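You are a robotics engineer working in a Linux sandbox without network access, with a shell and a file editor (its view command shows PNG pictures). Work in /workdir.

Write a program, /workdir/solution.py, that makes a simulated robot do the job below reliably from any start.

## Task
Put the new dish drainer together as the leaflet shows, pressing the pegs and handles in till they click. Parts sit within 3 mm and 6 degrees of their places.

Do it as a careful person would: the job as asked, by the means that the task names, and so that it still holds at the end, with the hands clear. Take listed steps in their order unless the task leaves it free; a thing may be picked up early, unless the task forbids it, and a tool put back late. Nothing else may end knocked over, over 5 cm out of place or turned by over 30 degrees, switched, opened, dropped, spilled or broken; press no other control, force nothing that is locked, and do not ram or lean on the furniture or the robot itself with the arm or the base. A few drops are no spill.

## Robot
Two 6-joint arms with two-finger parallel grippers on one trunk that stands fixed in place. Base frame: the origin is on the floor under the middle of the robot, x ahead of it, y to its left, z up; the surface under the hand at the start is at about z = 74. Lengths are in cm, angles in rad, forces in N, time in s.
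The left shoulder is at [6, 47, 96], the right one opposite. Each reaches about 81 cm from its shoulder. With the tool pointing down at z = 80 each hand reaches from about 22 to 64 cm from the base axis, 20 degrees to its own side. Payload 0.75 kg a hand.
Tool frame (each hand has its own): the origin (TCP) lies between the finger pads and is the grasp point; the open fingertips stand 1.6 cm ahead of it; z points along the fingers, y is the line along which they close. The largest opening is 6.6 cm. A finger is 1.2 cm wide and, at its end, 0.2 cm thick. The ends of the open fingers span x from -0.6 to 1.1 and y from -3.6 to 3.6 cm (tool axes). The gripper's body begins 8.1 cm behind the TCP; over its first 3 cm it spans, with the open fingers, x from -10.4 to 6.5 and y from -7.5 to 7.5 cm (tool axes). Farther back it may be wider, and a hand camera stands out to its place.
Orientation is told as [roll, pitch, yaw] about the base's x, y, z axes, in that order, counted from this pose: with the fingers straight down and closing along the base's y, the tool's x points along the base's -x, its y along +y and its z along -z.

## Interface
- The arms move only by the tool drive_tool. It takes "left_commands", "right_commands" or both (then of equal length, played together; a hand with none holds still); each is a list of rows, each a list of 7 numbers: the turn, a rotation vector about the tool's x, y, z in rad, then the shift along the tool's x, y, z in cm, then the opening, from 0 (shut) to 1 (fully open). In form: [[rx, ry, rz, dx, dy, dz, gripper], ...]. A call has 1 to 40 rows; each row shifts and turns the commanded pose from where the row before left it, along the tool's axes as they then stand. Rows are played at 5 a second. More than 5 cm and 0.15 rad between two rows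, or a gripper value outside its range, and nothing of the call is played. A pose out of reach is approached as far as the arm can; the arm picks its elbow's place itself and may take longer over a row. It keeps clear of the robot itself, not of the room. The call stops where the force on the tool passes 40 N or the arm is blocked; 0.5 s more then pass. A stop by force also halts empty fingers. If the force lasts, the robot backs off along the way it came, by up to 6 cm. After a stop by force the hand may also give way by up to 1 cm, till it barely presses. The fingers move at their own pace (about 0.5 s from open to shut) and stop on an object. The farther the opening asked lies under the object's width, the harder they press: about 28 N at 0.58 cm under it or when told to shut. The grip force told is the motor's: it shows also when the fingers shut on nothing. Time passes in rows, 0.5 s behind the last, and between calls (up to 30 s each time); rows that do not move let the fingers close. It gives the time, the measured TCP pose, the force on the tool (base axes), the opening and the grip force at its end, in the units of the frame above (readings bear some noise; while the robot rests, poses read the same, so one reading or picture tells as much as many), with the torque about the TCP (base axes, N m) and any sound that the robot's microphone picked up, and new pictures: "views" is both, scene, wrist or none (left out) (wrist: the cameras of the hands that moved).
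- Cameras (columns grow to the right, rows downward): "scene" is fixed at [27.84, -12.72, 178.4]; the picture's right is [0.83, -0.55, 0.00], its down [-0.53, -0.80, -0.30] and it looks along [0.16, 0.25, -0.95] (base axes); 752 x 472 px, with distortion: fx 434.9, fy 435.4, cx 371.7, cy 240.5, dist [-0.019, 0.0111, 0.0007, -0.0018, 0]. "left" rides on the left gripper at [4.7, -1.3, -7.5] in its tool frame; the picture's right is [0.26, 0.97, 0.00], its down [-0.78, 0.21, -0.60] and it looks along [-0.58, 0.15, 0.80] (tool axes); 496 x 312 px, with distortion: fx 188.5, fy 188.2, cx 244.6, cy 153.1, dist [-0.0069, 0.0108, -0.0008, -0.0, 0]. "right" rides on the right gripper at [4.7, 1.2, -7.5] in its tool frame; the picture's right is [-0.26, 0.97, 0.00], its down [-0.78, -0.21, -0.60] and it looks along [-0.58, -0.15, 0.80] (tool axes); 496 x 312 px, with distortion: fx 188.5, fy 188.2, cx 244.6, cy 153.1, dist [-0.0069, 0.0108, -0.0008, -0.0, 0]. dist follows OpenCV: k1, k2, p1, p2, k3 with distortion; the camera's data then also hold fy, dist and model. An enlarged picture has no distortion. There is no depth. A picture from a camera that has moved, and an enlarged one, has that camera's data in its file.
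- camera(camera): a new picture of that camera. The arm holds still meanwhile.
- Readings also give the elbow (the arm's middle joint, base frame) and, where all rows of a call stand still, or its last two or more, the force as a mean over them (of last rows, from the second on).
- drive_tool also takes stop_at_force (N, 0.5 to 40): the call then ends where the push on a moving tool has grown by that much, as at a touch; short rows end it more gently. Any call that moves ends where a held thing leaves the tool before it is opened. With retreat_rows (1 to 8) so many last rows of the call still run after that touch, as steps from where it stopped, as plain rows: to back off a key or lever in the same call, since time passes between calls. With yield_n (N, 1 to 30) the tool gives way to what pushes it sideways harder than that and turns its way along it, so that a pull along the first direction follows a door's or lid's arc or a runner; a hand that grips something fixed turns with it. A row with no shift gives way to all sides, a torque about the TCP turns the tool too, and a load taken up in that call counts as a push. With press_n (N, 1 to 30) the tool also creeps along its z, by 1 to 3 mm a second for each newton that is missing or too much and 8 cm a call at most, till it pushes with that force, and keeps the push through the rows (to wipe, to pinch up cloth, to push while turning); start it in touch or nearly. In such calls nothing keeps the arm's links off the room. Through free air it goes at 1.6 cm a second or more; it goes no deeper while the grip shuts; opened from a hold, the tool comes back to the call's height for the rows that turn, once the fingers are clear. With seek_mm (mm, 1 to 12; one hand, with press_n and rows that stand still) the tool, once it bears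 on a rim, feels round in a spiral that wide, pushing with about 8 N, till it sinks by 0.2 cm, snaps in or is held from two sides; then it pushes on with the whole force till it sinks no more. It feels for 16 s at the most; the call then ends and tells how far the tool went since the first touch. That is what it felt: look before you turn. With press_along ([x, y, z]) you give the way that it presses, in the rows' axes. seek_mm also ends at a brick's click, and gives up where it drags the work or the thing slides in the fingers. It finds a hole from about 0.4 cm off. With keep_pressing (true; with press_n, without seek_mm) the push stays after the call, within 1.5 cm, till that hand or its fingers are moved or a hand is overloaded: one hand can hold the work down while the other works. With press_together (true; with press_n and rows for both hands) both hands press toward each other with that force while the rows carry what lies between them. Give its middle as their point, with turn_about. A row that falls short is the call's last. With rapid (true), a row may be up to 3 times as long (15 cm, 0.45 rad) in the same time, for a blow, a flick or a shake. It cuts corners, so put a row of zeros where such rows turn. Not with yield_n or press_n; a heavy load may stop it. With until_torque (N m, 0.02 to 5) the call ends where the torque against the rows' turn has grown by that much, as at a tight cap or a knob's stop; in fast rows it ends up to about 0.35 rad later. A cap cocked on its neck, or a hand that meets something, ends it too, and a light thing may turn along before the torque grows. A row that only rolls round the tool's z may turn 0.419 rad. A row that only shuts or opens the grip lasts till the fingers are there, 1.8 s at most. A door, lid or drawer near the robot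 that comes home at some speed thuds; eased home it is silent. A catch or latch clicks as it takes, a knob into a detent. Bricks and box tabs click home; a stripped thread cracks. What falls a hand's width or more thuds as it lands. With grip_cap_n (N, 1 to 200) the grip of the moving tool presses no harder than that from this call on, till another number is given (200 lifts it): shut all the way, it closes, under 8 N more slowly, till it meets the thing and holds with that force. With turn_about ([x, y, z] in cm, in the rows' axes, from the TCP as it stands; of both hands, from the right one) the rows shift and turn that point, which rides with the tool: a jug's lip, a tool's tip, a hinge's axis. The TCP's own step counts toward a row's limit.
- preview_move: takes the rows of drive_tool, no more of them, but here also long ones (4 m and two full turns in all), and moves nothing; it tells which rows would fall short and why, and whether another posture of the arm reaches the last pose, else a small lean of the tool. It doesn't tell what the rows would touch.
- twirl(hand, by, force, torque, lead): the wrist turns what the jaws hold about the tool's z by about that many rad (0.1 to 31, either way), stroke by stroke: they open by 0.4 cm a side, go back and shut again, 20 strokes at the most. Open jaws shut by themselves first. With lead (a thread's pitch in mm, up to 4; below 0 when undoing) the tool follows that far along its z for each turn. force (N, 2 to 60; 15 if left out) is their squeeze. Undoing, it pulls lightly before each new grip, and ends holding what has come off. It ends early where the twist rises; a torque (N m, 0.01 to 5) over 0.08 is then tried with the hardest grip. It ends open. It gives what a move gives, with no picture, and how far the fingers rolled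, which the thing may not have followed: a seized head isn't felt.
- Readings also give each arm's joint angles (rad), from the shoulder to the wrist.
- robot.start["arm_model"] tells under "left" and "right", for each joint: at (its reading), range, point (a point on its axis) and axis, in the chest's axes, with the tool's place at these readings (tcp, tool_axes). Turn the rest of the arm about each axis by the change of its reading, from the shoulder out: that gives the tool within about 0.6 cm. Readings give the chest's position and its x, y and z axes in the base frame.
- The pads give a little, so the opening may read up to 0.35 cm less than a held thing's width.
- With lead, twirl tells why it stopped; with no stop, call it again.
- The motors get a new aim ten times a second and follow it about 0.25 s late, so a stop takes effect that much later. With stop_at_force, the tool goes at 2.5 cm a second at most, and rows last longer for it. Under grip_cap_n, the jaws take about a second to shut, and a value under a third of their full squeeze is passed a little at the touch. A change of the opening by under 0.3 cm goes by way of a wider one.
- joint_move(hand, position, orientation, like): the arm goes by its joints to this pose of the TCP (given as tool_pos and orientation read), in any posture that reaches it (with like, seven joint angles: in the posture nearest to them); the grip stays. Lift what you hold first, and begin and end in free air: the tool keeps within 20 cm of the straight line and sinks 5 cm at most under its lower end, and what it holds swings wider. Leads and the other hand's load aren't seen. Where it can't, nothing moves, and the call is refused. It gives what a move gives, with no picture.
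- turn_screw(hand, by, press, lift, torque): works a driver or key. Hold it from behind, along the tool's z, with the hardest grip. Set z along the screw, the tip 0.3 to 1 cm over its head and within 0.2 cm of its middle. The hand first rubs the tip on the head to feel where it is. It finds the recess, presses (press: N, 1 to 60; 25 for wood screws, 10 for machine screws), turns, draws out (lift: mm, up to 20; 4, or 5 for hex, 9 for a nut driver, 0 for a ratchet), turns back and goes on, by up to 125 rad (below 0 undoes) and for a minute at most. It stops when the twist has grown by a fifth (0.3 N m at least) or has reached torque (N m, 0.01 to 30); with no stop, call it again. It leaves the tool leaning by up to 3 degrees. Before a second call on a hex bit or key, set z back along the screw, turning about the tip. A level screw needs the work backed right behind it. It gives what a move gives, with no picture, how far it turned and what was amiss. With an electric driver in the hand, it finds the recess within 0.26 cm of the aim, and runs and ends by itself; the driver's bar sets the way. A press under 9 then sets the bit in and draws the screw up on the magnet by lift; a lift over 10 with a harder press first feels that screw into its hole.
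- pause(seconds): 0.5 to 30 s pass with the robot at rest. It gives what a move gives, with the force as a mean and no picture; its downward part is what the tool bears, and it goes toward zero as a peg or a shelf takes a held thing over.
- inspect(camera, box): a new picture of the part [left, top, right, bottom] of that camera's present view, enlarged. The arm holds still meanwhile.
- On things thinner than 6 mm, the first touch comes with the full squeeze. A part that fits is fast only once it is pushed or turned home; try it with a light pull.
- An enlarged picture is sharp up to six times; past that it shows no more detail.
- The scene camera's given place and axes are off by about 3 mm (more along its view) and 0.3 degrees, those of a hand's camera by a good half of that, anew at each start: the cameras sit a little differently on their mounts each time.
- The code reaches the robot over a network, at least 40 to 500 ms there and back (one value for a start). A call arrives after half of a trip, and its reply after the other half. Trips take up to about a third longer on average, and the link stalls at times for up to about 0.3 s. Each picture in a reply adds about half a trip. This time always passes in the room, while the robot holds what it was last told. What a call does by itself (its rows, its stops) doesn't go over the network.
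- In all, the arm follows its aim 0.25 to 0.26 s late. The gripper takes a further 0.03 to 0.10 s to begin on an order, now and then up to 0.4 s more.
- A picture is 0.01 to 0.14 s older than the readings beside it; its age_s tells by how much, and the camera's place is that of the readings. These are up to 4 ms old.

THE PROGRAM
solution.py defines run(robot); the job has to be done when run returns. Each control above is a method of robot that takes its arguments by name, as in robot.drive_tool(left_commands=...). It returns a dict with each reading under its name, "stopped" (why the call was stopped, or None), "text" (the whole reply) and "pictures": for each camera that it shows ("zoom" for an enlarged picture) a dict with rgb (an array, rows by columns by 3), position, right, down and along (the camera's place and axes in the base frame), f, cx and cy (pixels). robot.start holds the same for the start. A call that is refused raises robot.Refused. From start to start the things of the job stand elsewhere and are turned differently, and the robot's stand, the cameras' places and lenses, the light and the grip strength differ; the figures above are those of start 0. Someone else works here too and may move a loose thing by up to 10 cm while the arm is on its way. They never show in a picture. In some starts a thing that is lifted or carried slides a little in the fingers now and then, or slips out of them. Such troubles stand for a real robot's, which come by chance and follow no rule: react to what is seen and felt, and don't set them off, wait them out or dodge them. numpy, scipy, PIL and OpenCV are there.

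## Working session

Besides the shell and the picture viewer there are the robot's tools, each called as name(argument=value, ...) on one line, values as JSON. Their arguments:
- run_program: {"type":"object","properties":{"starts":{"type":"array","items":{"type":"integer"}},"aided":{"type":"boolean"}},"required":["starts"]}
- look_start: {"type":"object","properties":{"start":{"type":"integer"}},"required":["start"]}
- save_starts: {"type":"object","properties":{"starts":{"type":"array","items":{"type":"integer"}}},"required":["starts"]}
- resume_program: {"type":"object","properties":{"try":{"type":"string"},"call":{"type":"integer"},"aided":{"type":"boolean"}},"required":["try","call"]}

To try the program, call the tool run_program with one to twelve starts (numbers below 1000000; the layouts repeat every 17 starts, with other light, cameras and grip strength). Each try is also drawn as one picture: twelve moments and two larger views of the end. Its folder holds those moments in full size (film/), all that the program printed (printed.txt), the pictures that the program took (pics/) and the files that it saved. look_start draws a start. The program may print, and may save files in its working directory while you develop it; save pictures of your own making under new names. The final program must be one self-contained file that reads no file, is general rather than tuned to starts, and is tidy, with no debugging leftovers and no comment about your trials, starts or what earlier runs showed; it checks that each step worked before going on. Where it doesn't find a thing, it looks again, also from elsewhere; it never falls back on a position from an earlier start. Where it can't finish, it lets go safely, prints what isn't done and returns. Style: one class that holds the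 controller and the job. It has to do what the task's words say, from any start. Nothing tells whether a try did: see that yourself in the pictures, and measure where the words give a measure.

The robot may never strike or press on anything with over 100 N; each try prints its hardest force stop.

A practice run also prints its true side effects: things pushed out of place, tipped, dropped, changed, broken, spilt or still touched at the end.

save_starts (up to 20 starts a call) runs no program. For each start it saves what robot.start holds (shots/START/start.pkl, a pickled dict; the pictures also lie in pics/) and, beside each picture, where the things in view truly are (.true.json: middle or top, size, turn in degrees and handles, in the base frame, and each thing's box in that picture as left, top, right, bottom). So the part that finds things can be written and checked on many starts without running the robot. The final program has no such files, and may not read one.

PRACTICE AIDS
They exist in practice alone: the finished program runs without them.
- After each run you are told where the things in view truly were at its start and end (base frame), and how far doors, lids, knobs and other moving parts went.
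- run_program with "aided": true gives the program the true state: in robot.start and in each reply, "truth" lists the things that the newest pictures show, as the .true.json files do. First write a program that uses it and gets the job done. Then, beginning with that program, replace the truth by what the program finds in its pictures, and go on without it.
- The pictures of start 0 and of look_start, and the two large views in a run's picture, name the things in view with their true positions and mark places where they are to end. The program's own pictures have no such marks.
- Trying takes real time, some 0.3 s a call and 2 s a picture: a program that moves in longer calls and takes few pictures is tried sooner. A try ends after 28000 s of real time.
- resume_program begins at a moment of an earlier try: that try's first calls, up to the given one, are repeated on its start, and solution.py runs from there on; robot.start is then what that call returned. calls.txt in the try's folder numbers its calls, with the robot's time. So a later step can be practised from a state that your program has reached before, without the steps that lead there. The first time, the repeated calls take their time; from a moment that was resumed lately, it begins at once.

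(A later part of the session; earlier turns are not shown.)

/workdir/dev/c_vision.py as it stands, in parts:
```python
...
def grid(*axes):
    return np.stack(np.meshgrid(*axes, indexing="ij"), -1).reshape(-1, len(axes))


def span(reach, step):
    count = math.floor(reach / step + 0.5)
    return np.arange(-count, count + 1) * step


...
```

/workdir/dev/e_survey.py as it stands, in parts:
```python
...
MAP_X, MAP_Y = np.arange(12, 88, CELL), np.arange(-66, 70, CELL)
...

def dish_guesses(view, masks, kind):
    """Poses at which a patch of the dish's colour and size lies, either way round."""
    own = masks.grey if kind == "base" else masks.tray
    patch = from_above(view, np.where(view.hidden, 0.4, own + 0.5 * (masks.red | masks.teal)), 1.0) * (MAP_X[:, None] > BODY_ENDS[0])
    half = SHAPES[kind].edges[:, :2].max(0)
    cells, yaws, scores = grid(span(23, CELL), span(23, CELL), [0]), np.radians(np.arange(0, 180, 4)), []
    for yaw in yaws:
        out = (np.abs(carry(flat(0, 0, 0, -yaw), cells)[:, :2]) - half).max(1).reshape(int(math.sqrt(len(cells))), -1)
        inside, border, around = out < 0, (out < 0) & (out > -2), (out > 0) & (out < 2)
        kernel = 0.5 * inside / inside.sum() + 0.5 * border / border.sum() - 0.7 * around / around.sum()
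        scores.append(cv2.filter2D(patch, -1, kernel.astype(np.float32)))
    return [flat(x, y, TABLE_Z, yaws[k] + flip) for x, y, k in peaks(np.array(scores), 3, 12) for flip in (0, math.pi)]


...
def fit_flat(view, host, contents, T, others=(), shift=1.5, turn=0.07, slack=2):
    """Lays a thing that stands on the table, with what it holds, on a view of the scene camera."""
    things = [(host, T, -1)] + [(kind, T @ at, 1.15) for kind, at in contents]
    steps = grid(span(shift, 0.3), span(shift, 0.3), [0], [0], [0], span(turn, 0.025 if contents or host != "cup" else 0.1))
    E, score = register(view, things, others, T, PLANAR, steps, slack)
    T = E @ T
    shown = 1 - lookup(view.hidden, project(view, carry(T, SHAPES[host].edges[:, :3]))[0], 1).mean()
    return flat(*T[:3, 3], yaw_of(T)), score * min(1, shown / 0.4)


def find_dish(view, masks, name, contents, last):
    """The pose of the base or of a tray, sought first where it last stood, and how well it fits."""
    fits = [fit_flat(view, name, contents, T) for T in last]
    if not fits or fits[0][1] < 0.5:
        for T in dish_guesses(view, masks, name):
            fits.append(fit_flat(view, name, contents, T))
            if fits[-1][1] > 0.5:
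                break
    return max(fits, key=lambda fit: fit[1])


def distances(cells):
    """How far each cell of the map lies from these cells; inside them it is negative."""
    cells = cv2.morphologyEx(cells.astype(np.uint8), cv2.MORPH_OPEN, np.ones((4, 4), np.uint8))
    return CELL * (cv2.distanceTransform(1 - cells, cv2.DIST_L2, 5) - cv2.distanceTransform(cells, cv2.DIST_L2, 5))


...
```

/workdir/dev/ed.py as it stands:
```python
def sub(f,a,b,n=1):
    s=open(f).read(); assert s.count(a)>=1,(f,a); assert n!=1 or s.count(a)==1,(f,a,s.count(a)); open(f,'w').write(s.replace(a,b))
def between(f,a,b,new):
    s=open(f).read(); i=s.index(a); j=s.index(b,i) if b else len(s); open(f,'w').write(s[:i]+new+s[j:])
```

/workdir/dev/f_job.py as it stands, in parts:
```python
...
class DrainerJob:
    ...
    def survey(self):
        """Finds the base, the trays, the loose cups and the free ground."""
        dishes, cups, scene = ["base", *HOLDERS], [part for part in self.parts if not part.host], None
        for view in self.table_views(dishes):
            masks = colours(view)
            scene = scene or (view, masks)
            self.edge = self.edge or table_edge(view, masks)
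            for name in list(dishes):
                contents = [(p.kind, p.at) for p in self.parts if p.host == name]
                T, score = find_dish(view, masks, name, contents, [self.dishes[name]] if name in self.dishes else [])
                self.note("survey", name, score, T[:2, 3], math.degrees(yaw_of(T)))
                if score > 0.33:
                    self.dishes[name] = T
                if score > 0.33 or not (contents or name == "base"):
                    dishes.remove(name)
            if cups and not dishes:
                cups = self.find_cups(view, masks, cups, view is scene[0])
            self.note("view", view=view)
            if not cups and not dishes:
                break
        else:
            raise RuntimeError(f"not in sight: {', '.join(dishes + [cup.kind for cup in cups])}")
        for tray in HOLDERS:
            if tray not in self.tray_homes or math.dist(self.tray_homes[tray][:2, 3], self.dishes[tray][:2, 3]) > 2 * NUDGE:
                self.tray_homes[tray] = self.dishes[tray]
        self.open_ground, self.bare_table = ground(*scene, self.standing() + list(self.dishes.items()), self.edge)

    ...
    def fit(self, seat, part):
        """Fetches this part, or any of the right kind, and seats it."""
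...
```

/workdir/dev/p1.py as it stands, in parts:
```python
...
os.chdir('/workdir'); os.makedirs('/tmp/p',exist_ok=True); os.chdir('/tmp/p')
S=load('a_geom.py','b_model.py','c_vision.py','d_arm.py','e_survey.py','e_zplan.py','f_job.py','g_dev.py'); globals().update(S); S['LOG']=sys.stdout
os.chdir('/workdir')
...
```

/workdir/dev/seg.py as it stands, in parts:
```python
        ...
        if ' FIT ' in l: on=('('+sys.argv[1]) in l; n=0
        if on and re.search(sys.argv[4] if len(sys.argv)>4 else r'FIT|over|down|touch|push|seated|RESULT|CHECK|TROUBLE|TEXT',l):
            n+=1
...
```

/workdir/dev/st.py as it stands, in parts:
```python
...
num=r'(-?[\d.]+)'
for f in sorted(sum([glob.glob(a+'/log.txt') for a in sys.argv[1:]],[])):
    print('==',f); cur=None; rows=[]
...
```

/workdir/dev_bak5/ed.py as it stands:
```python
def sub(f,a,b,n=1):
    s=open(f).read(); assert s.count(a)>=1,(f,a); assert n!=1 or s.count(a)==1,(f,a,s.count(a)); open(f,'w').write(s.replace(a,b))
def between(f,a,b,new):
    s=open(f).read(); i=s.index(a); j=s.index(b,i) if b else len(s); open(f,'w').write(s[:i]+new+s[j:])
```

```bash
cd /workdir; cat > dev/seg2.py <<'E'
import sys,re,glob
# seg2.py kinds runs maxlines : only fits with retries
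for f in sorted(glob.glob(sys.argv[2]+'/log.txt')):
    segs=[]
    for l in open(f):
        if ' FIT ' in l: segs.append([])
        if segs: segs[-1].append(l)
    for s in segs:
        if not re.search(r'FIT \((%s)'%sys.argv[1],s[0]): continue
        if sum(' over ' in l for l in s)<2 and not any('TROUBLE' in l for l in s): continue
        L=[l for l in s if re.search(sys.argv[4] if len(sys.argv)>4 else r'FIT|over|down|touch|push|seated|RESULT|CHECK|TROUBLE|TEXT',l)]
        print('==',f.split('/')[1])
        for l in L[:int(sys.argv[3])]: print('  '+re.sub(r' +',' ',re.sub(r' base \[.*?\] [-0-9.]*|TRUE |^\d+/','',l.strip())).replace('[ ','['))
E
python dev/seg2.py 'tall|low' 'runs/029_start[34]*' 22 'FIT|over|touch|push|seated|RESULT|TROUBLE|held'; grep -h "FIT (tall\|FIT (low" runs/029*/log.txt | awk '{print $NF}' | sort | uniq -c
```

```text
== 029_start38
  160 FIT (low -3.10 4.20 1.57) left 0.69 0.23
  170 held 0.78 [-0.02 0.14 0.04 | -1.2 -0.0 -0.1] 0.87 [-0.37 0.13 0.35 | -0.6 -2.6 0.0]
  172 held 0.79 [-0.02 0.13 0.05 | -1.2 0.0 -0.1] 0.88 [-0.40 0.13 0.39 | -0.6 -2.5 0.1]
  173 over 0 [0.08 0.09 1.74 | 0.0 0.0 -0.0] d [-0.17 -0.05] z 2.1 yaw 1 tilt 3
  175 touch [0. 0.] [-0.28 0.15 0.59 | 0.1 0.6 0.2] d [-0.58 -0.02] z 1.0 yaw 1 tilt 3
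  177 push 4 [0.12 0.07 0.26 | -0.2 -0.1 -0.1] d [-0.36 -0.09] z 0.8 yaw 1 tilt 7
  178 push 6 [0.12 0.08 0.25 | -0.1 0.0 -0.1] d [-0.36 -0.09] z 0.8 yaw 1 tilt 7
  180 held 0.69 [0.02 0.12 0.01 | -0.9 0.2 1.0] 0.86 [0.17 0.16 0.24 | -0.9 2.4 0.6]
  180 seated [-0.41 0.09 0.35 | 0.3 4.9 0.2] d [-0.36 -0.09] z 0.8 yaw 1 tilt 7
  183 held 0.76 [-0.04 0.27 0.04 | -2.3 -0.1 0.7] 0.91 [0.05 0.27 0.36 | -1.8 1.7 0.7]
  185 over 1 [0.23 0.02 1.78 | -0.0 -0.3 0.3] d [-0.07 -0.04] z 2.2 yaw 2 tilt 3
  187 touch [0.12 0. ] [-0.12 0.02 0.85 | 0.1 0.5 0.3] d [-0.36 -0.09] z 1.2 yaw 2 tilt 3
  188 touch [0.12 0. ] [-0.08 0.04 0.71 | 0.1 0.4 -0.0] d [-0.36 -0.09] z 1.1 yaw 1 tilt 3
  189 touch [0.12 0. ] [-0.15 0.05 0.51 | 0.2 0.5 -0.1] d [-0.48 -0.01] z 0.9 yaw 1 tilt 4
  191 push 4 [0.06 0.04 0.27 | -0.0 0.3 -0.3] d [-0.38 0.01] z 0.8 yaw 1 tilt 7
  192 push 6 [0.06 0.04 0.26 | -0.0 0.3 -0.3] d [-0.48 -0.01] z 0.8 yaw 1 tilt 7
  193 push 8 [0.08 -0.01 0.25 | -0.0 0.1 -0.4] d [-0.36 -0.09] z 0.8 yaw 1 tilt 7
  195 held 0.39 [0.03 0.09 0.00 | -0.3 0.1 0.4] 0.83 [0.46 0.32 0.30 | -2.0 6.0 1.2]
  195 seated [-0.29 0.13 0.19 | 0.5 4.5 -0.1] d [-0.36 -0.09] z 0.8 yaw 1 tilt 7
  198 held 0.58 [0.01 0.35 0.04 | -2.9 0.0 0.7] 0.89 [0.48 0.36 0.26 | -2.6 6.0 0.9]
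  201 over 2 [0.13 -0.03 1.77 | 0.1 0.2 -0.3] d [-0.15 -0.15] z 2.2 yaw 1 tilt 2
  203 touch [0.24 0. ] [-0.25 0.08 0.60 | 0.1 0.8 -0.1] d [-0.58 -0.02] z 1.0 yaw 1 tilt 3
== 029_start41
  70 FIT (tall -8.90 4.20 1.57) left 0.02 0.00
  81 held 0.80 [-0.18 0.22 0.02 | -1.2 -0.6 -0.2] 0.83 [-0.32 0.23 0.11 | -1.1 -1.2 0.0]
  83 held 0.81 [-0.07 0.21 -0.04 | -1.2 -0.2 -0.2] 0.86 [0.23 0.21 -0.15 | -1.4 1.8 -0.5]
  85 over 0 [0.06 -0.10 1.85 | -0.2 -0.2 -0.2] d [0.07 -0.21] z 2.0 yaw -1 tilt 2
  87 touch [0. 0.] [0.08 0.02 0.89 | 0.1 -0.2 0.1] d [0.16 -0.1 ] z 1.0 yaw -1 tilt 2
  88 touch [0. 0.22] [-0.00 0.13 0.85 | 0.1 -0.1 0.1] d [0.06 -0.12] z 1.0 yaw -1 tilt 3
  89 touch [0. -0.22] [-0.14 -0.15 0.69 | 0.3 0.3 0.2] d [0.17 -0.2 ] z 0.9 yaw -1 tilt 5
  91 push 4 [0.16 -0.15 0.45 | 0.3 -0.3 0.2] d [0.58 -0.25] z 0.7 yaw -1 tilt 8
  92 push 6 [0.14 -0.11 0.44 | 0.3 -0.3 0.2] d [0.57 -0.15] z 0.7 yaw -1 tilt 8
  93 push 8 [0.11 -0.04 0.42 | 0.4 -0.2 0.1] d [0.47 -0.17] z 0.7 yaw -1 tilt 8
  95 held 0.64 [-0.09 0.37 -0.01 | -2.1 -0.3 -0.7] 0.76 [-0.23 0.36 -0.36 | -2.5 -1.5 -0.6]
  95 seated [0.55 -0.08 0.74 | 0.7 -3.4 0.2] d [0.57 -0.15] z 0.7 yaw -1 tilt 7
  96 touch [0.2 -0.13] [0.07 -0.20 0.69 | -0.0 -0.2 0.0] d [0.47 -0.17] z 0.7 yaw -1 tilt 7
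  97 touch [0.23 0.11] [0.07 -0.03 0.67 | 0.1 -0.2 0.0] d [0.46 -0.07] z 0.7 yaw -1 tilt 7
  98 touch [0.04 0.27] [0.01 0.04 0.67 | -0.1 -0.1 0.2] d [0.45 0.03] z 0.7 yaw -1 tilt 7
  99 touch [-0.22 0.19] [-0.26 0.22 0.66 | 0.1 -0.2 -0.1] d [0.14 0.1 ] z 0.7 yaw -1 tilt 7
  102 held 0.55 [-0.10 -0.05 -0.01 | 0.6 -0.4 -1.9] 0.85 [-1.33 -0.03 -0.39 | 0.1 -9.4 -0.6]
  103 over 1 [0.08 0.00 1.72 | 0.2 0.0 0.1] d [0.24 0.11] z 1.8 yaw 0 tilt 2
  105 touch [0. 0.] [-0.22 -0.06 0.38 | 0.1 0.1 0.0] d [-0.05 -0.03] z 0.5 yaw 0 tilt 0
  107 push 4 [-0.01 -0.05 -0.06 | 0.1 -0.1 0.0] d [0.05 -0.02] z 0.1 yaw -1 tilt 0
  109 held 0.35 [-0.01 -0.34 -0.01 | 2.1 -0.0 -0.6] 0.78 [-1.36 -0.20 -0.30 | 1.4 -8.7 -0.4]
  109 seated [0.00 0.08 -0.05 | -0.4 0.3 0.0] d [0.15 -0. ] z 0.1 yaw -1 tilt 0
== 029_start41
  112 FIT (tall -6.00 4.20 1.57) left 0.05 0.00
  124 held 0.81 [-0.03 0.14 0.02 | -0.7 -0.2 -0.5] 0.82 [-0.08 0.14 0.08 | -0.6 -0.5 -0.4]
  126 held 0.80 [0.06 0.12 -0.00 | -0.7 0.1 -0.3] 0.86 [0.38 0.13 -0.14 | -0.9 1.9 -0.7]
  129 over 0 [0.01 -0.01 1.69 | 0.1 -0.0 -0.1] d [0.23 -0.22] z 1.8 yaw -1 tilt 2
  131 touch [0. 0.] [-0.01 0.13 0.91 | 0.3 -0.1 -0.0] d [0.22 -0.12] z 1.0 yaw -1 tilt 3
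  132 touch [0. 0.22] [-0.03 0.14 0.88 | 0.3 -0.1 -0.1] d [0.22 -0.12] z 1.0 yaw -1 tilt 3
  133 touch [0. -0.22] [-0.34 -0.09 0.69 | 0.4 0.4 -0.1] d [0.13 -0.23] z 0.8 yaw -1 tilt 5
  135 push 4 [-0.07 -0.31 0.51 | 0.1 0.1 0.0] d [0.54 -0.28] z 0.7 yaw -1 tilt 8
  136 push 6 [-0.04 -0.22 0.47 | 0.1 -0.1 -0.0] d [0.54 -0.28] z 0.7 yaw -1 tilt 8
  137 push 8 [-0.05 -0.18 0.46 | 0.3 -0.0 0.0] d [0.44 -0.29] z 0.7 yaw -1 tilt 8
  139 held 0.65 [-0.01 0.40 -0.00 | -2.4 -0.2 -0.7] 0.76 [-0.17 0.40 -0.30 | -2.7 -1.8 -0.7]
  139 seated [0.43 -0.05 0.70 | 1.5 -3.7 0.1] d [0.54 -0.28] z 0.7 yaw -1 tilt 8
  140 touch [0.2 -0.13] [-0.10 -0.31 0.68 | 0.2 0.0 -0.3] d [0.44 -0.29] z 0.7 yaw -1 tilt 8
  141 touch [0.23 0.11] [0.03 -0.25 0.69 | -0.0 -0.1 -0.5] d [0.53 -0.18] z 0.7 yaw -1 tilt 8
  142 touch [0.04 0.27] [-0.01 0.22 0.67 | -0.0 -0.1 0.1] d [0.5 0.02] z 0.7 yaw 0 tilt 7
  143 touch [-0.22 0.19] [-0.04 0.32 0.67 | -0.0 -0.4 0.2] d [0.49 0.12] z 0.7 yaw 0 tilt 8
  146 held 0.53 [-0.08 -0.12 -0.01 | 1.0 -0.4 -2.0] 0.81 [-1.06 -0.11 -0.36 | 0.6 -7.9 -1.0]
  147 over 1 [0.03 -0.06 2.01 | -0.1 -0.1 -0.1] d [0.3 -0.01] z 2.0 yaw -1 tilt 2
  149 touch [0. 0.] [-0.15 0.04 0.74 | 0.2 0.1 -0.1] d [0.41 -0.09] z 0.9 yaw -1 tilt 5
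  150 touch [0. 0.] [0.03 0.04 0.50 | 0.2 -0.1 0.0] d [0.71 -0.06] z 0.7 yaw -1 tilt 7
  152 push 4 [0.11 -0.02 0.46 | 0.2 -0.4 -0.1] d [0.71 -0.06] z 0.7 yaw -1 tilt 7
  153 push 6 [0.12 -0.03 0.45 | 0.2 -0.4 -0.1] d [0.71 -0.06] z 0.7 yaw -1 tilt 7
== 029_start44
  171 FIT (low -3.10 4.20 1.57) left 0.73 0.23
  181 held 0.74 [-0.03 0.04 -0.01 | 0.1 -0.3 -0.1] 0.75 [-0.25 0.03 0.14 | 0.3 -2.6 0.0]
  183 held 0.75 [-0.02 0.04 -0.01 | -0.1 -0.2 -0.1] 0.75 [-0.23 0.04 0.14 | 0.2 -2.2 -0.1]
  187 over 0 [-0.07 0.19 2.00 | 0.1 0.0 0.2] d [-0.24 0.03] z 1.5 yaw 0 tilt 4
  189 touch [0. 0.] [-0.13 0.15 1.18 | 0.0 0.3 -0.2] d [-0.54 0.04] z 0.8 yaw 0 tilt 8
  190 touch [0. 0.] [-0.09 0.08 1.17 | -0.1 0.2 -0.3] d [-0.54 0.04] z 0.8 yaw 0 tilt 7
  191 touch [0. 0.22] [-0.10 0.09 1.17 | -0.1 0.3 -0.4] d [-0.54 0.04] z 0.8 yaw 0 tilt 7
  192 touch [0. -0.22] [-0.09 -0.15 1.13 | 0.2 0.4 -0.2] d [-0.45 -0.07] z 0.8 yaw 0 tilt 7
  193 touch [0.2 -0.13] [0.24 -0.23 1.12 | -0.2 0.2 -0.2] d [-0.15 -0.17] z 0.8 yaw 0 tilt 7
  194 touch [0.23 0.11] [0.15 0.12 1.12 | -0.2 0.3 -0.3] d [-0.24 0.03] z 0.8 yaw 0 tilt 7
  195 touch [0.04 0.27] [0.10 0.28 1.11 | -0.1 0.2 -0.5] d [-0.34 0.13] z 0.8 yaw 0 tilt 8
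  196 touch [-0.22 0.19] [0.06 0.48 1.12 | 0.2 0.2 -0.5] d [-0.34 0.23] z 0.8 yaw 0 tilt 9
  199 held 0.67 [0.18 -0.32 -0.06 | 2.8 0.5 -0.4] 0.73 [0.85 -0.35 0.33 | 3.3 7.4 -0.8]
  200 over 1 [-0.11 -0.04 1.88 | -0.1 -0.0 0.1] d [-0.24 0.13] z 1.8 yaw 0 tilt 3
  202 touch [0. 0.] [-0.23 0.30 0.52 | 0.1 0.7 -0.0] d [-0.14 0.23] z 0.5 yaw 0 tilt 6
  204 push 4 [0.02 0.12 0.14 | -0.0 0.3 -0.4] d [-0.04 0.13] z 0.1 yaw 0 tilt 4
  206 held 0.44 [0.01 -0.05 0.00 | 0.2 -0.0 0.1] 0.92 [0.82 -0.64 0.32 | 6.1 6.7 -1.8]
  206 seated [0.15 0.06 -0.07 | -3.5 -0.5 -0.1] d [-0.04 0.13] z 0.1 yaw 0 tilt 4
  206 RESULT low 1
== 029_start48
  164 FIT (low -3.10 4.20 1.57) left 0.69 0.23
  174 held 0.74 [-0.08 0.09 0.05 | -0.6 -0.2 0.1] 0.74 [-0.11 0.09 0.10 | -0.4 0.0 0.2]
  176 held 0.67 [-0.07 0.09 0.05 | -0.7 -0.2 0.0] 0.75 [-0.44 0.22 0.36 | -1.4 -3.0 0.7]
  178 over 0 [0.07 0.03 1.70 | 0.0 0.1 -0.0] d [-0.15 -0.08] z 2.0 yaw 1 tilt 3
  180 touch [0. 0.] [-0.23 0.14 0.62 | 0.2 0.6 0.2] d [-0.46 0. ] z 1.0 yaw 1 tilt 3
  182 push 4 [-0.03 0.07 0.33 | -0.1 0.3 -0.2] d [-0.46 0. ] z 0.8 yaw 1 tilt 7
  183 push 6 [-0.02 0.01 0.32 | -0.1 0.2 -0.1] d [-0.46 0. ] z 0.8 yaw 1 tilt 7
  184 push 8 [-0.02 0.02 0.32 | -0.1 0.2 -0.0] d [-0.46 0. ] z 0.8 yaw 1 tilt 7
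  186 held 0.68 [0.05 0.23 0.02 | -1.8 0.3 1.1] 0.79 [0.23 0.25 0.14 | -1.8 2.4 0.9]
  186 seated [-0.70 0.09 0.40 | 0.6 5.1 0.6] d [-0.46 0. ] z 0.8 yaw 1 tilt 7
  189 held 0.74 [-0.04 0.34 0.05 | -3.0 -0.0 1.4] 0.81 [0.02 0.36 0.34 | -2.5 1.7 1.4]
  191 over 1 [0.04 -0.04 1.71 | 0.0 0.0 -0.2] d [-0.25 -0.09] z 2.1 yaw 1 tilt 3
  193 touch [0.12 0. ] [-0.18 0.10 0.85 | 0.3 0.5 0.2] d [-0.46 0. ] z 1.2 yaw 1 tilt 3
  194 touch [0.12 0. ] [-0.00 0.11 0.58 | 0.1 0.4 0.1] d [-0.26 0.01] z 1.0 yaw 1 tilt 3
  196 push 4 [0.21 0.03 0.26 | -0.1 0.1 -0.1] d [-0.26 0.01] z 0.8 yaw 1 tilt 7
  197 push 6 [0.19 0.05 0.26 | -0.1 0.1 -0.0] d [-0.36 0.01] z 0.8 yaw 1 tilt 7
  198 push 8 [0.19 0.05 0.26 | -0.0 0.1 -0.0] d [-0.36 0.01] z 0.6 yaw 1 tilt 7
  200 held 0.45 [0.11 0.08 -0.01 | -0.2 0.3 1.0] 0.68 [0.55 0.38 0.15 | -2.7 5.9 1.6]
  200 seated [-0.50 0.05 0.33 | 0.4 5.0 0.4] d [-0.36 0.01] z 0.8 yaw 1 tilt 7
  203 held 0.34 [0.06 0.14 0.00 | -0.8 0.2 0.8] 0.85 [0.45 0.47 0.25 | -3.5 5.8 1.8]
  204 over 2 [0.21 -0.01 1.74 | 0.1 0.0 -0.2] d [-0.15 -0.08] z 2.1 yaw 1 tilt 2
  206 touch [0.24 0. ] [-0.07 0.09 0.71 | 0.2 0.6 0.5] d [-0.36 0.01] z 1.1 yaw 1 tilt 3
     34 0.00
      8 0.12
     16 0.20
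      6 0.23
      4 0.36
      3 0.38
      1 0.50
      1 0.51
```

```bash
cd /workdir; cat > dev/st3.py <<'E'
import re,sys,glob,numpy as np,collections
np.set_printoptions(precision=2,suppress=True,linewidth=200)
def v6(l): 
    m=re.search(r'\[([^\[\]]*?)\|(.*?)\]',l); return np.array((m[1]+m[2]).split(),float)
D=collections.defaultdict(list)
for f in sorted(sum([glob.glob(a+'/log.txt') for a in sys.argv[1:]],[])):
    L=[l for l in open(f) if ' settle ' not in l and ' held ' not in l and 'TEXT' not in l]
    prev=None; n=0; kind=None
    for i,l in enumerate(L):
        w=l.split()
        if len(w)<2: continue
        if w[1] in('FIT','PLAN','ASIDE','TROUBLE','survey'): prev=None; n=0; kind=w[2][1:] if w[1]=='FIT' else None
        if w[1]=='grip': prev=None; n=0
        if w[1]=='hand' and kind:
            s=v6(l); n+=1; nxt=L[i+1].split()[1] if i+1<len(L) else ''
            if prev is not None:
                tag=(kind, 'pick' if nxt=='part' else 'first' if n==2 else nxt)
                D[tag].append(np.r_[s-prev,float(w[3])])
            prev=s
for k in sorted(D):
    a=np.array(D[k])
    if len(a)>5: print(k,len(a),'mean',a[:,:6].mean(0),'sd',a[:,:6].std(0),'max',np.abs(a[:,:6]).max(0),'score %.2f min %.2f'%(a[:,6].mean(),a[:,6].min()))
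E
python dev/st3.py 'runs/029*' 'runs/028*'
```

```text
('cup', 'CHECK') 26 mean [-0.06  0.01  0.06 -0.07 -0.24 -0.1 ] sd [0.06 0.07 0.06 0.34 0.31 0.37] max [0.18 0.2  0.23 0.8  1.1  1.  ] score 0.67 min 0.62
('cup', 'first') 52 mean [ 0.01  0.02 -0.05  0.07  0.06  0.06] sd [0.1  0.16 0.12 0.58 0.41 0.44] max [0.41 1.   0.67 2.7  1.6  1.2 ] score 0.75 min 0.57
('cup', 'seated') 26 mean [ 0.09  0.02 -0.02  0.01  0.01  0.1 ] sd [0.12 0.08 0.06 0.27 0.51 0.29] max [0.35 0.21 0.16 0.6  1.2  0.7 ] score 0.65 min 0.40
('handle', 'CHECK') 23 mean [-0.01  0.02  0.19  0.01  0.16  0.15] sd [0.06 0.1  0.25 1.12 1.32 0.44] max [0.13 0.16 1.06 2.9  4.7  1.2 ] score 0.68 min 0.34
('handle', 'first') 26 mean [ 0.07 -0.02 -0.33  0.27 -0.18  0.04] sd [0.21 0.3  0.34 1.55 1.35 0.66] max [0.67 1.22 1.53 6.   4.7  2.3 ] score 0.62 min 0.30
('handle', 'hand') 19 mean [ 0.02  0.1  -0.07  0.58  0.65  0.61] sd [0.48 0.68 0.55 1.91 1.4  1.86] max [1.14 1.82 1.35 4.3  4.   7.  ] score 0.65 min 0.42
('handle', 'hold') 8 mean [-0.1  -0.04 -0.04 -0.3  -0.11 -0.24] sd [0.14 0.12 0.04 0.6  0.15 0.47] max [0.43 0.21 0.14 1.6  0.3  1.1 ] score 0.71 min 0.68
('handle', 'over') 34 mean [ 0.03 -0.01 -0.05 -0.02  0.11  0.08] sd [0.11 0.13 0.19 0.54 0.61 0.49] max [0.36 0.5  1.01 1.5  1.7  1.7 ] score 0.65 min 0.43
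('handle', 'pick') 33 mean [-0.01 -0.03  0.01  0.65 -0.28 -0.23] sd [0.2  0.15 0.14 1.4  0.67 0.81] max [0.98 0.72 0.68 6.1  2.5  2.9 ] score 0.66 min 0.33
('handle', 'touching') 33 mean [ 0.    0.05  0.01 -0.08 -0.15 -0.16] sd [0.19 0.15 0.37 0.69 0.66 0.4 ] max [0.61 0.79 1.33 2.   1.5  1.2 ] score 0.69 min 0.47
('low', 'CHECK') 39 mean [-0.01 -0.01  0.02 -0.03  0.04 -0.07] sd [0.06 0.07 0.05 0.45 0.31 0.37] max [0.16 0.14 0.12 1.5  0.8  0.9 ] score 0.66 min 0.60
('low', 'first') 40 mean [-0.01 -0.01 -0.03  0.11 -0.    0.16] sd [0.07 0.11 0.08 0.38 0.34 0.45] max [0.2  0.3  0.39 1.   0.9  1.2 ] score 0.65 min 0.57
('low', 'over') 10 mean [ 0.    0.01  0.   -0.11  0.02 -0.13] sd [0.03 0.02 0.04 0.15 0.24 0.14] max [0.04 0.04 0.08 0.4  0.4  0.3 ] score 0.63 min 0.58
('low', 'pick') 40 mean [-0.01  0.01 -0.01 -0.   -0.11  0.04] sd [0.04 0.05 0.05 0.18 0.25 0.29] max [0.12 0.15 0.22 0.4  0.9  0.7 ] score 0.59 min 0.49
('low', 'seated') 45 mean [ 0.02  0.01 -0.01  0.08 -0.    0.01] sd [0.06 0.06 0.05 0.3  0.25 0.25] max [0.2  0.26 0.2  1.2  0.6  0.8 ] score 0.62 min 0.53
('peg', 'CHECK') 39 mean [-0.    0.03  0.02 -0.04 -0.11 -0.03] sd [0.08 0.06 0.05 0.23 0.37 0.25] max [0.19 0.15 0.11 0.6  0.9  1.1 ] score 0.69 min 0.55
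('peg', 'first') 39 mean [-0.03 -0.   -0.06 -0.07 -0.03 -0.06] sd [0.11 0.15 0.06 0.38 0.39 0.35] max [0.29 0.53 0.2  1.3  1.   0.9 ] score 0.69 min 0.52
('peg', 'pick') 49 mean [ 0.    0.02 -0.   -0.02  0.   -0.02] sd [0.05 0.04 0.05 0.19 0.18 0.11] max [0.15 0.14 0.21 0.5  0.8  0.3 ] score 0.63 min 0.44
('tall', 'CHECK') 40 mean [ 0.   -0.02 -0.01  0.06 -0.   -0.03] sd [0.05 0.07 0.02 0.27 0.15 0.24] max [0.14 0.25 0.07 0.6  0.3  0.5 ] score 0.68 min 0.60
('tall', 'first') 42 mean [ 0.01  0.02 -0.02 -0.05  0.03  0.1 ] sd [0.09 0.1  0.07 0.31 0.18 0.53] max [0.41 0.43 0.46 1.5  0.7  1.3 ] score 0.69 min 0.60
('tall', 'over') 9 mean [-0.08  0.   -0.01  0.09  0.08  0.09] sd [0.2  0.06 0.03 0.21 0.19 0.15] max [0.63 0.17 0.05 0.5  0.5  0.4 ] score 0.68 min 0.63
('tall', 'pick') 45 mean [-0.02 -0.01 -0.01  0.02 -0.04  0.04] sd [0.04 0.02 0.04 0.07 0.12 0.13] max [0.2  0.06 0.16 0.2  0.4  0.4 ] score 0.73 min 0.59
('tall', 'seated') 47 mean [-0.01 -0.    0.01  0.07 -0.03  0.05] sd [0.13 0.07 0.03 0.3  0.16 0.21] max [0.7  0.24 0.08 1.1  0.6  0.6 ] score 0.67 min 0.59
```

```bash
cd /workdir; grep -A16 "FIT (handle" runs/029_start43/log.txt | grep "hand \|FIT\|over" | cut -c1-140 | head -24; cat dev/vs.py
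```

```text
499/245 FIT (handle -15.20 0 1.57) right 0.55 0.36 
504/247 hand peg_tray 0.79 [-1.01 -0.35 -0.00 | -4.9 1.2 4.4] #62
506/249 hand peg_tray 0.76 [-1.01 -0.19 0.03 | -4.6 1.0 4.9] #63
520/255 hand base 0.73 [-0.63 0.22 -0.26 | -5.2 1.5 2.3] #64
524/257 hand base 0.67 [-0.71 0.37 -0.55 | -5.5 1.4 3.1] #65
528/260 hand base 0.72 [-0.76 0.39 -0.54 | -5.5 1.1 3.3] #66
528/260 over 0 [0.07 0.02 1.76 | -0.2 -0.1 -0.0] TRUE d [ 0.18 -0.06] z 1.9 yaw 0 tilt 1 base [39.5, 3.6] -33.0 
545/270 FIT (handle 15.20 0 1.57) right 1.32 0.36 
551/272 hand peg_tray 0.70 [-1.05 -0.33 -0.02 | -4.8 1.2 4.6] #70
553/274 hand peg_tray 0.70 [-0.87 -0.25 -0.08 | -4.6 1.1 5.2] #71
566/280 hand base 0.68 [-1.30 0.10 -0.37 | -5.5 1.4 1.7] #72
570/282 hand base 0.48 [-1.48 0.15 -0.39 | -6.9 1.1 3.0] #73
576/286 hand base 0.50 [-1.47 0.02 -0.65 | -6.1 2.4 3.0] #74
576/286 over 0 [-0.08 0.05 1.24 | 1.1 0.8 -0.2] TRUE d [0.46 0.36] z 1.3 yaw 1 tilt 2 base [39.5, 3.5] -33.0 
from sheet import *
d=sys.argv[1]; cols=int(sys.argv[2]); sc=float(sys.argv[3])
ims=[cv2.resize(cv2.imread(f'{d}/v{int(a):03d}.jpg'),None,fx=sc,fy=sc,interpolation=cv2.INTER_AREA) for a in sys.argv[4:]]
cv2.imwrite('/workdir/a.png',sheet(ims,cols))
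```

```bash
cd /workdir; python dev/vs.py runs/029_start43 3 0.6 64 65 66 72 73 74
```

```text
(no output)
```

View /workdir/a.png

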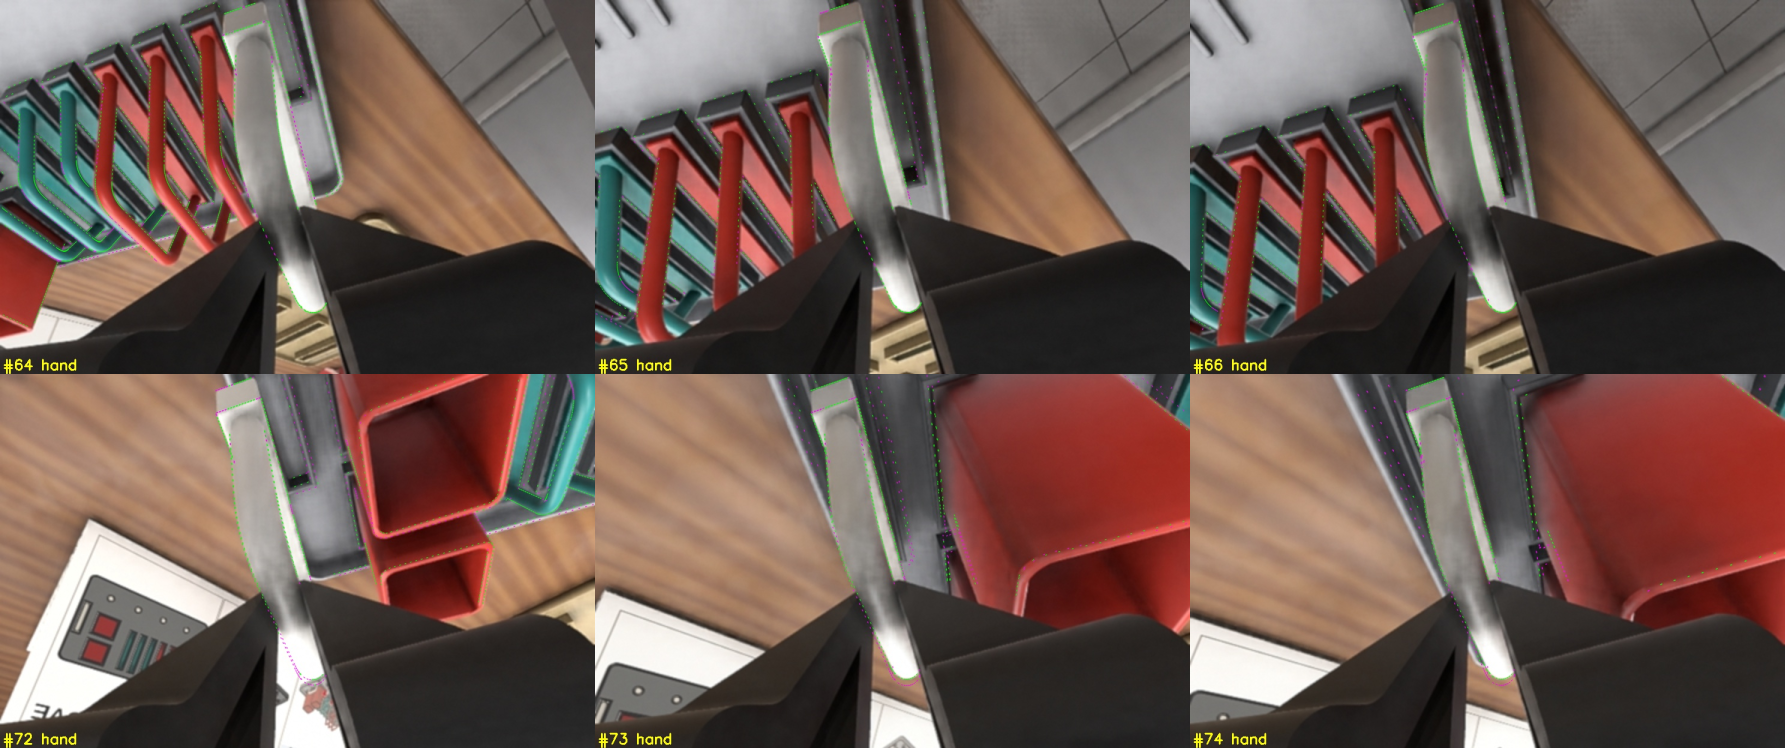

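```bash
cd /workdir; cp -r dev dev_bak6; grep -h "survey base\|survey .*_tray" runs/02[89]*/log.txt | awk '{print $3, $4}' | sort -k1,1 -k2,2n | awk '{a[$1]=a[$1]" "$2} END{for(k in a) print k, substr(a[k],1,260)}'; python - <<'E'
import re,glob,numpy as np
np.set_printoptions(precision=2,suppress=True,linewidth=200)
A=[]
for f in sorted(glob.glob('/workdir/runs/02[89]*/log.txt')):
    for l in open(f):
        w=l.split()
        if len(w)>3 and w[1]=='hand' and float(w[3])>0.62 and w[2]!='cup':
            m=re.search(r'\[([^\[\]]*?)\|(.*?)\]',l); A.append(np.array((m[1]+m[2]).split(),float))
A=np.array(A); print(len(A),A.mean(0),A.std(0),np.percentile(A,[1,99],axis=0))
E
```

```text
base  0.08 0.09 0.09 0.10 0.10 0.11 0.11 0.12 0.12 0.13 0.14 0.16 0.17 0.18 0.18 0.18 0.19 0.31 0.31 0.31 0.34 0.44 0.48 0.49 0.49 0.49 0.49 0.50 0.50 0.50 0.50 0.52 0.54 0.55 0.57 0.57 0.57 0.57 0.57 0.57 0.58 0.58 0.58 0.59 0.60 0.60 0.60 0.60 0.61 0.61 0.61 0.61
peg_tray  0.45 0.45 0.45 0.45 0.45 0.49 0.49 0.49 0.49 0.52 0.52 0.58 0.58 0.59 0.59 0.59 0.60 0.60 0.63 0.63 0.63 0.63 0.64 0.65 0.65 0.65 0.65 0.65 0.65 0.65 0.66 0.66 0.66 0.66 0.66 0.66 0.66 0.66 0.66 0.66 0.67 0.67 0.67 0.67 0.67 0.68 0.68 0.68 0.68 0.68 0.68 0.68
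hoop_tray  0.38 0.38 0.38 0.39 0.44 0.45 0.46 0.49 0.49 0.49 0.53 0.54 0.55 0.55 0.56 0.60 0.60 0.60 0.63 0.63 0.63 0.63 0.63 0.63 0.66 0.66 0.66 0.66 0.66 0.66 0.66 0.66 0.66 0.66 0.66 0.66 0.66 0.66 0.66 0.66 0.66 0.66 0.66 0.66 0.66 0.66 0.66 0.66 0.66 0.66 0.67 0.68
882 [-0.07 -0.05 -0.03 -0.26  0.36  0.79] [0.49 0.62 0.24 2.41 1.57 2.62] [[-1.2  -2.37 -0.67 -6.82 -3.5  -3.62]
 [ 0.94  1.05  0.38  5.72  3.94  7.82]]
```

```bash
cd /workdir/dev; cat > e3.py <<'E'
from ed import *
f='f_job.py'
# ---- survey
sub('e_survey.py','''def dish_guesses(view, masks, kind):
    """Poses at which a patch of the dish's colour and size lies, either way round."""''','''def dish_guesses(view, masks, kind, edge):
    """Poses on the table at which a patch of the dish's colour and size lies, either way round."""''')
sub('e_survey.py','''        scores.append(cv2.filter2D(patch, -1, kernel.astype(np.float32)))''','''        scores.append(cv2.filter2D(patch, -1, kernel.astype(np.float32)) - (MAP_X[:, None] < edge + 4))''')
between('e_survey.py','def find_dish','def distances','''def find_dish(view, masks, name, contents, last, edge):
    """The pose of the base or of a tray, sought first where it last stood, then round that place, then anywhere; and how well it fits."""
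    fits = [fit_flat(view, name, contents, T) for T in last]
    if not fits or fits[0][1] < 0.5:
        fits += [fit_flat(view, name, contents, T, (), 4.5, 0.25, 3) for T in last]
    if not fits or fits[-1][1] < 0.5:
        for T in dish_guesses(view, masks, name, edge):
            fits.append(fit_flat(view, name, contents, T))
            if fits[-1][1] > 0.5:
                break
    return max(fits, key=lambda fit: fit[1])


''')
sub('e_survey.py','''steps = grid(span(shift, 0.3), span(shift, 0.3), [0]''','''steps = grid(span(shift, 0.15 * slack), span(shift, 0.15 * slack), [0]''')
sub(f,'[self.dishes[name]] if name in self.dishes else [])','[self.dishes[name]] if name in self.dishes else [], self.edge)')
sub(f,'''                if score > 0.33:
                    self.dishes[name] = T
                if score > 0.33 or not''','''                if score > 0.36:
                    self.dishes[name] = T
                if score > 0.36 or not''')
E
grep -n "fit_flat(" *.py | grep -v "^e3\|^q\|^s[0-9]\|^t[0-9]" | cut -c1-170
```

```text
e_survey.py:66:def fit_flat(view, host, contents, T, others=(), shift=1.5, turn=0.07, slack=2):
e_survey.py:78:    fits = [fit_flat(view, name, contents, T) for T in last]
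e_survey.py:81:            fits.append(fit_flat(view, name, contents, T))
f_job.py:276:                fits = [fit_flat(view, "cup", [], flat(x, y, TABLE_Z + FLOOR_Z * bool(inside), yaw), others, 1.5, 0.2) for yaw in (0, 0.52, 1.05)]
f_job.py:282:                cup.at = fit_flat(self.scene_zoom(T[:3, 3] + 5 * UP, 10), "cup", [], T, others, 0.6, 0.2, 4)[0] if zoom else T
h3.py:7:    T,sc=fit_flat(v,'peg_tray',[(kk,flat(x,y,FLOOR_Z)) for kk,x,y in HOLDERS['peg_tray']],D['dishes']['peg_tray'],slack=3)
```

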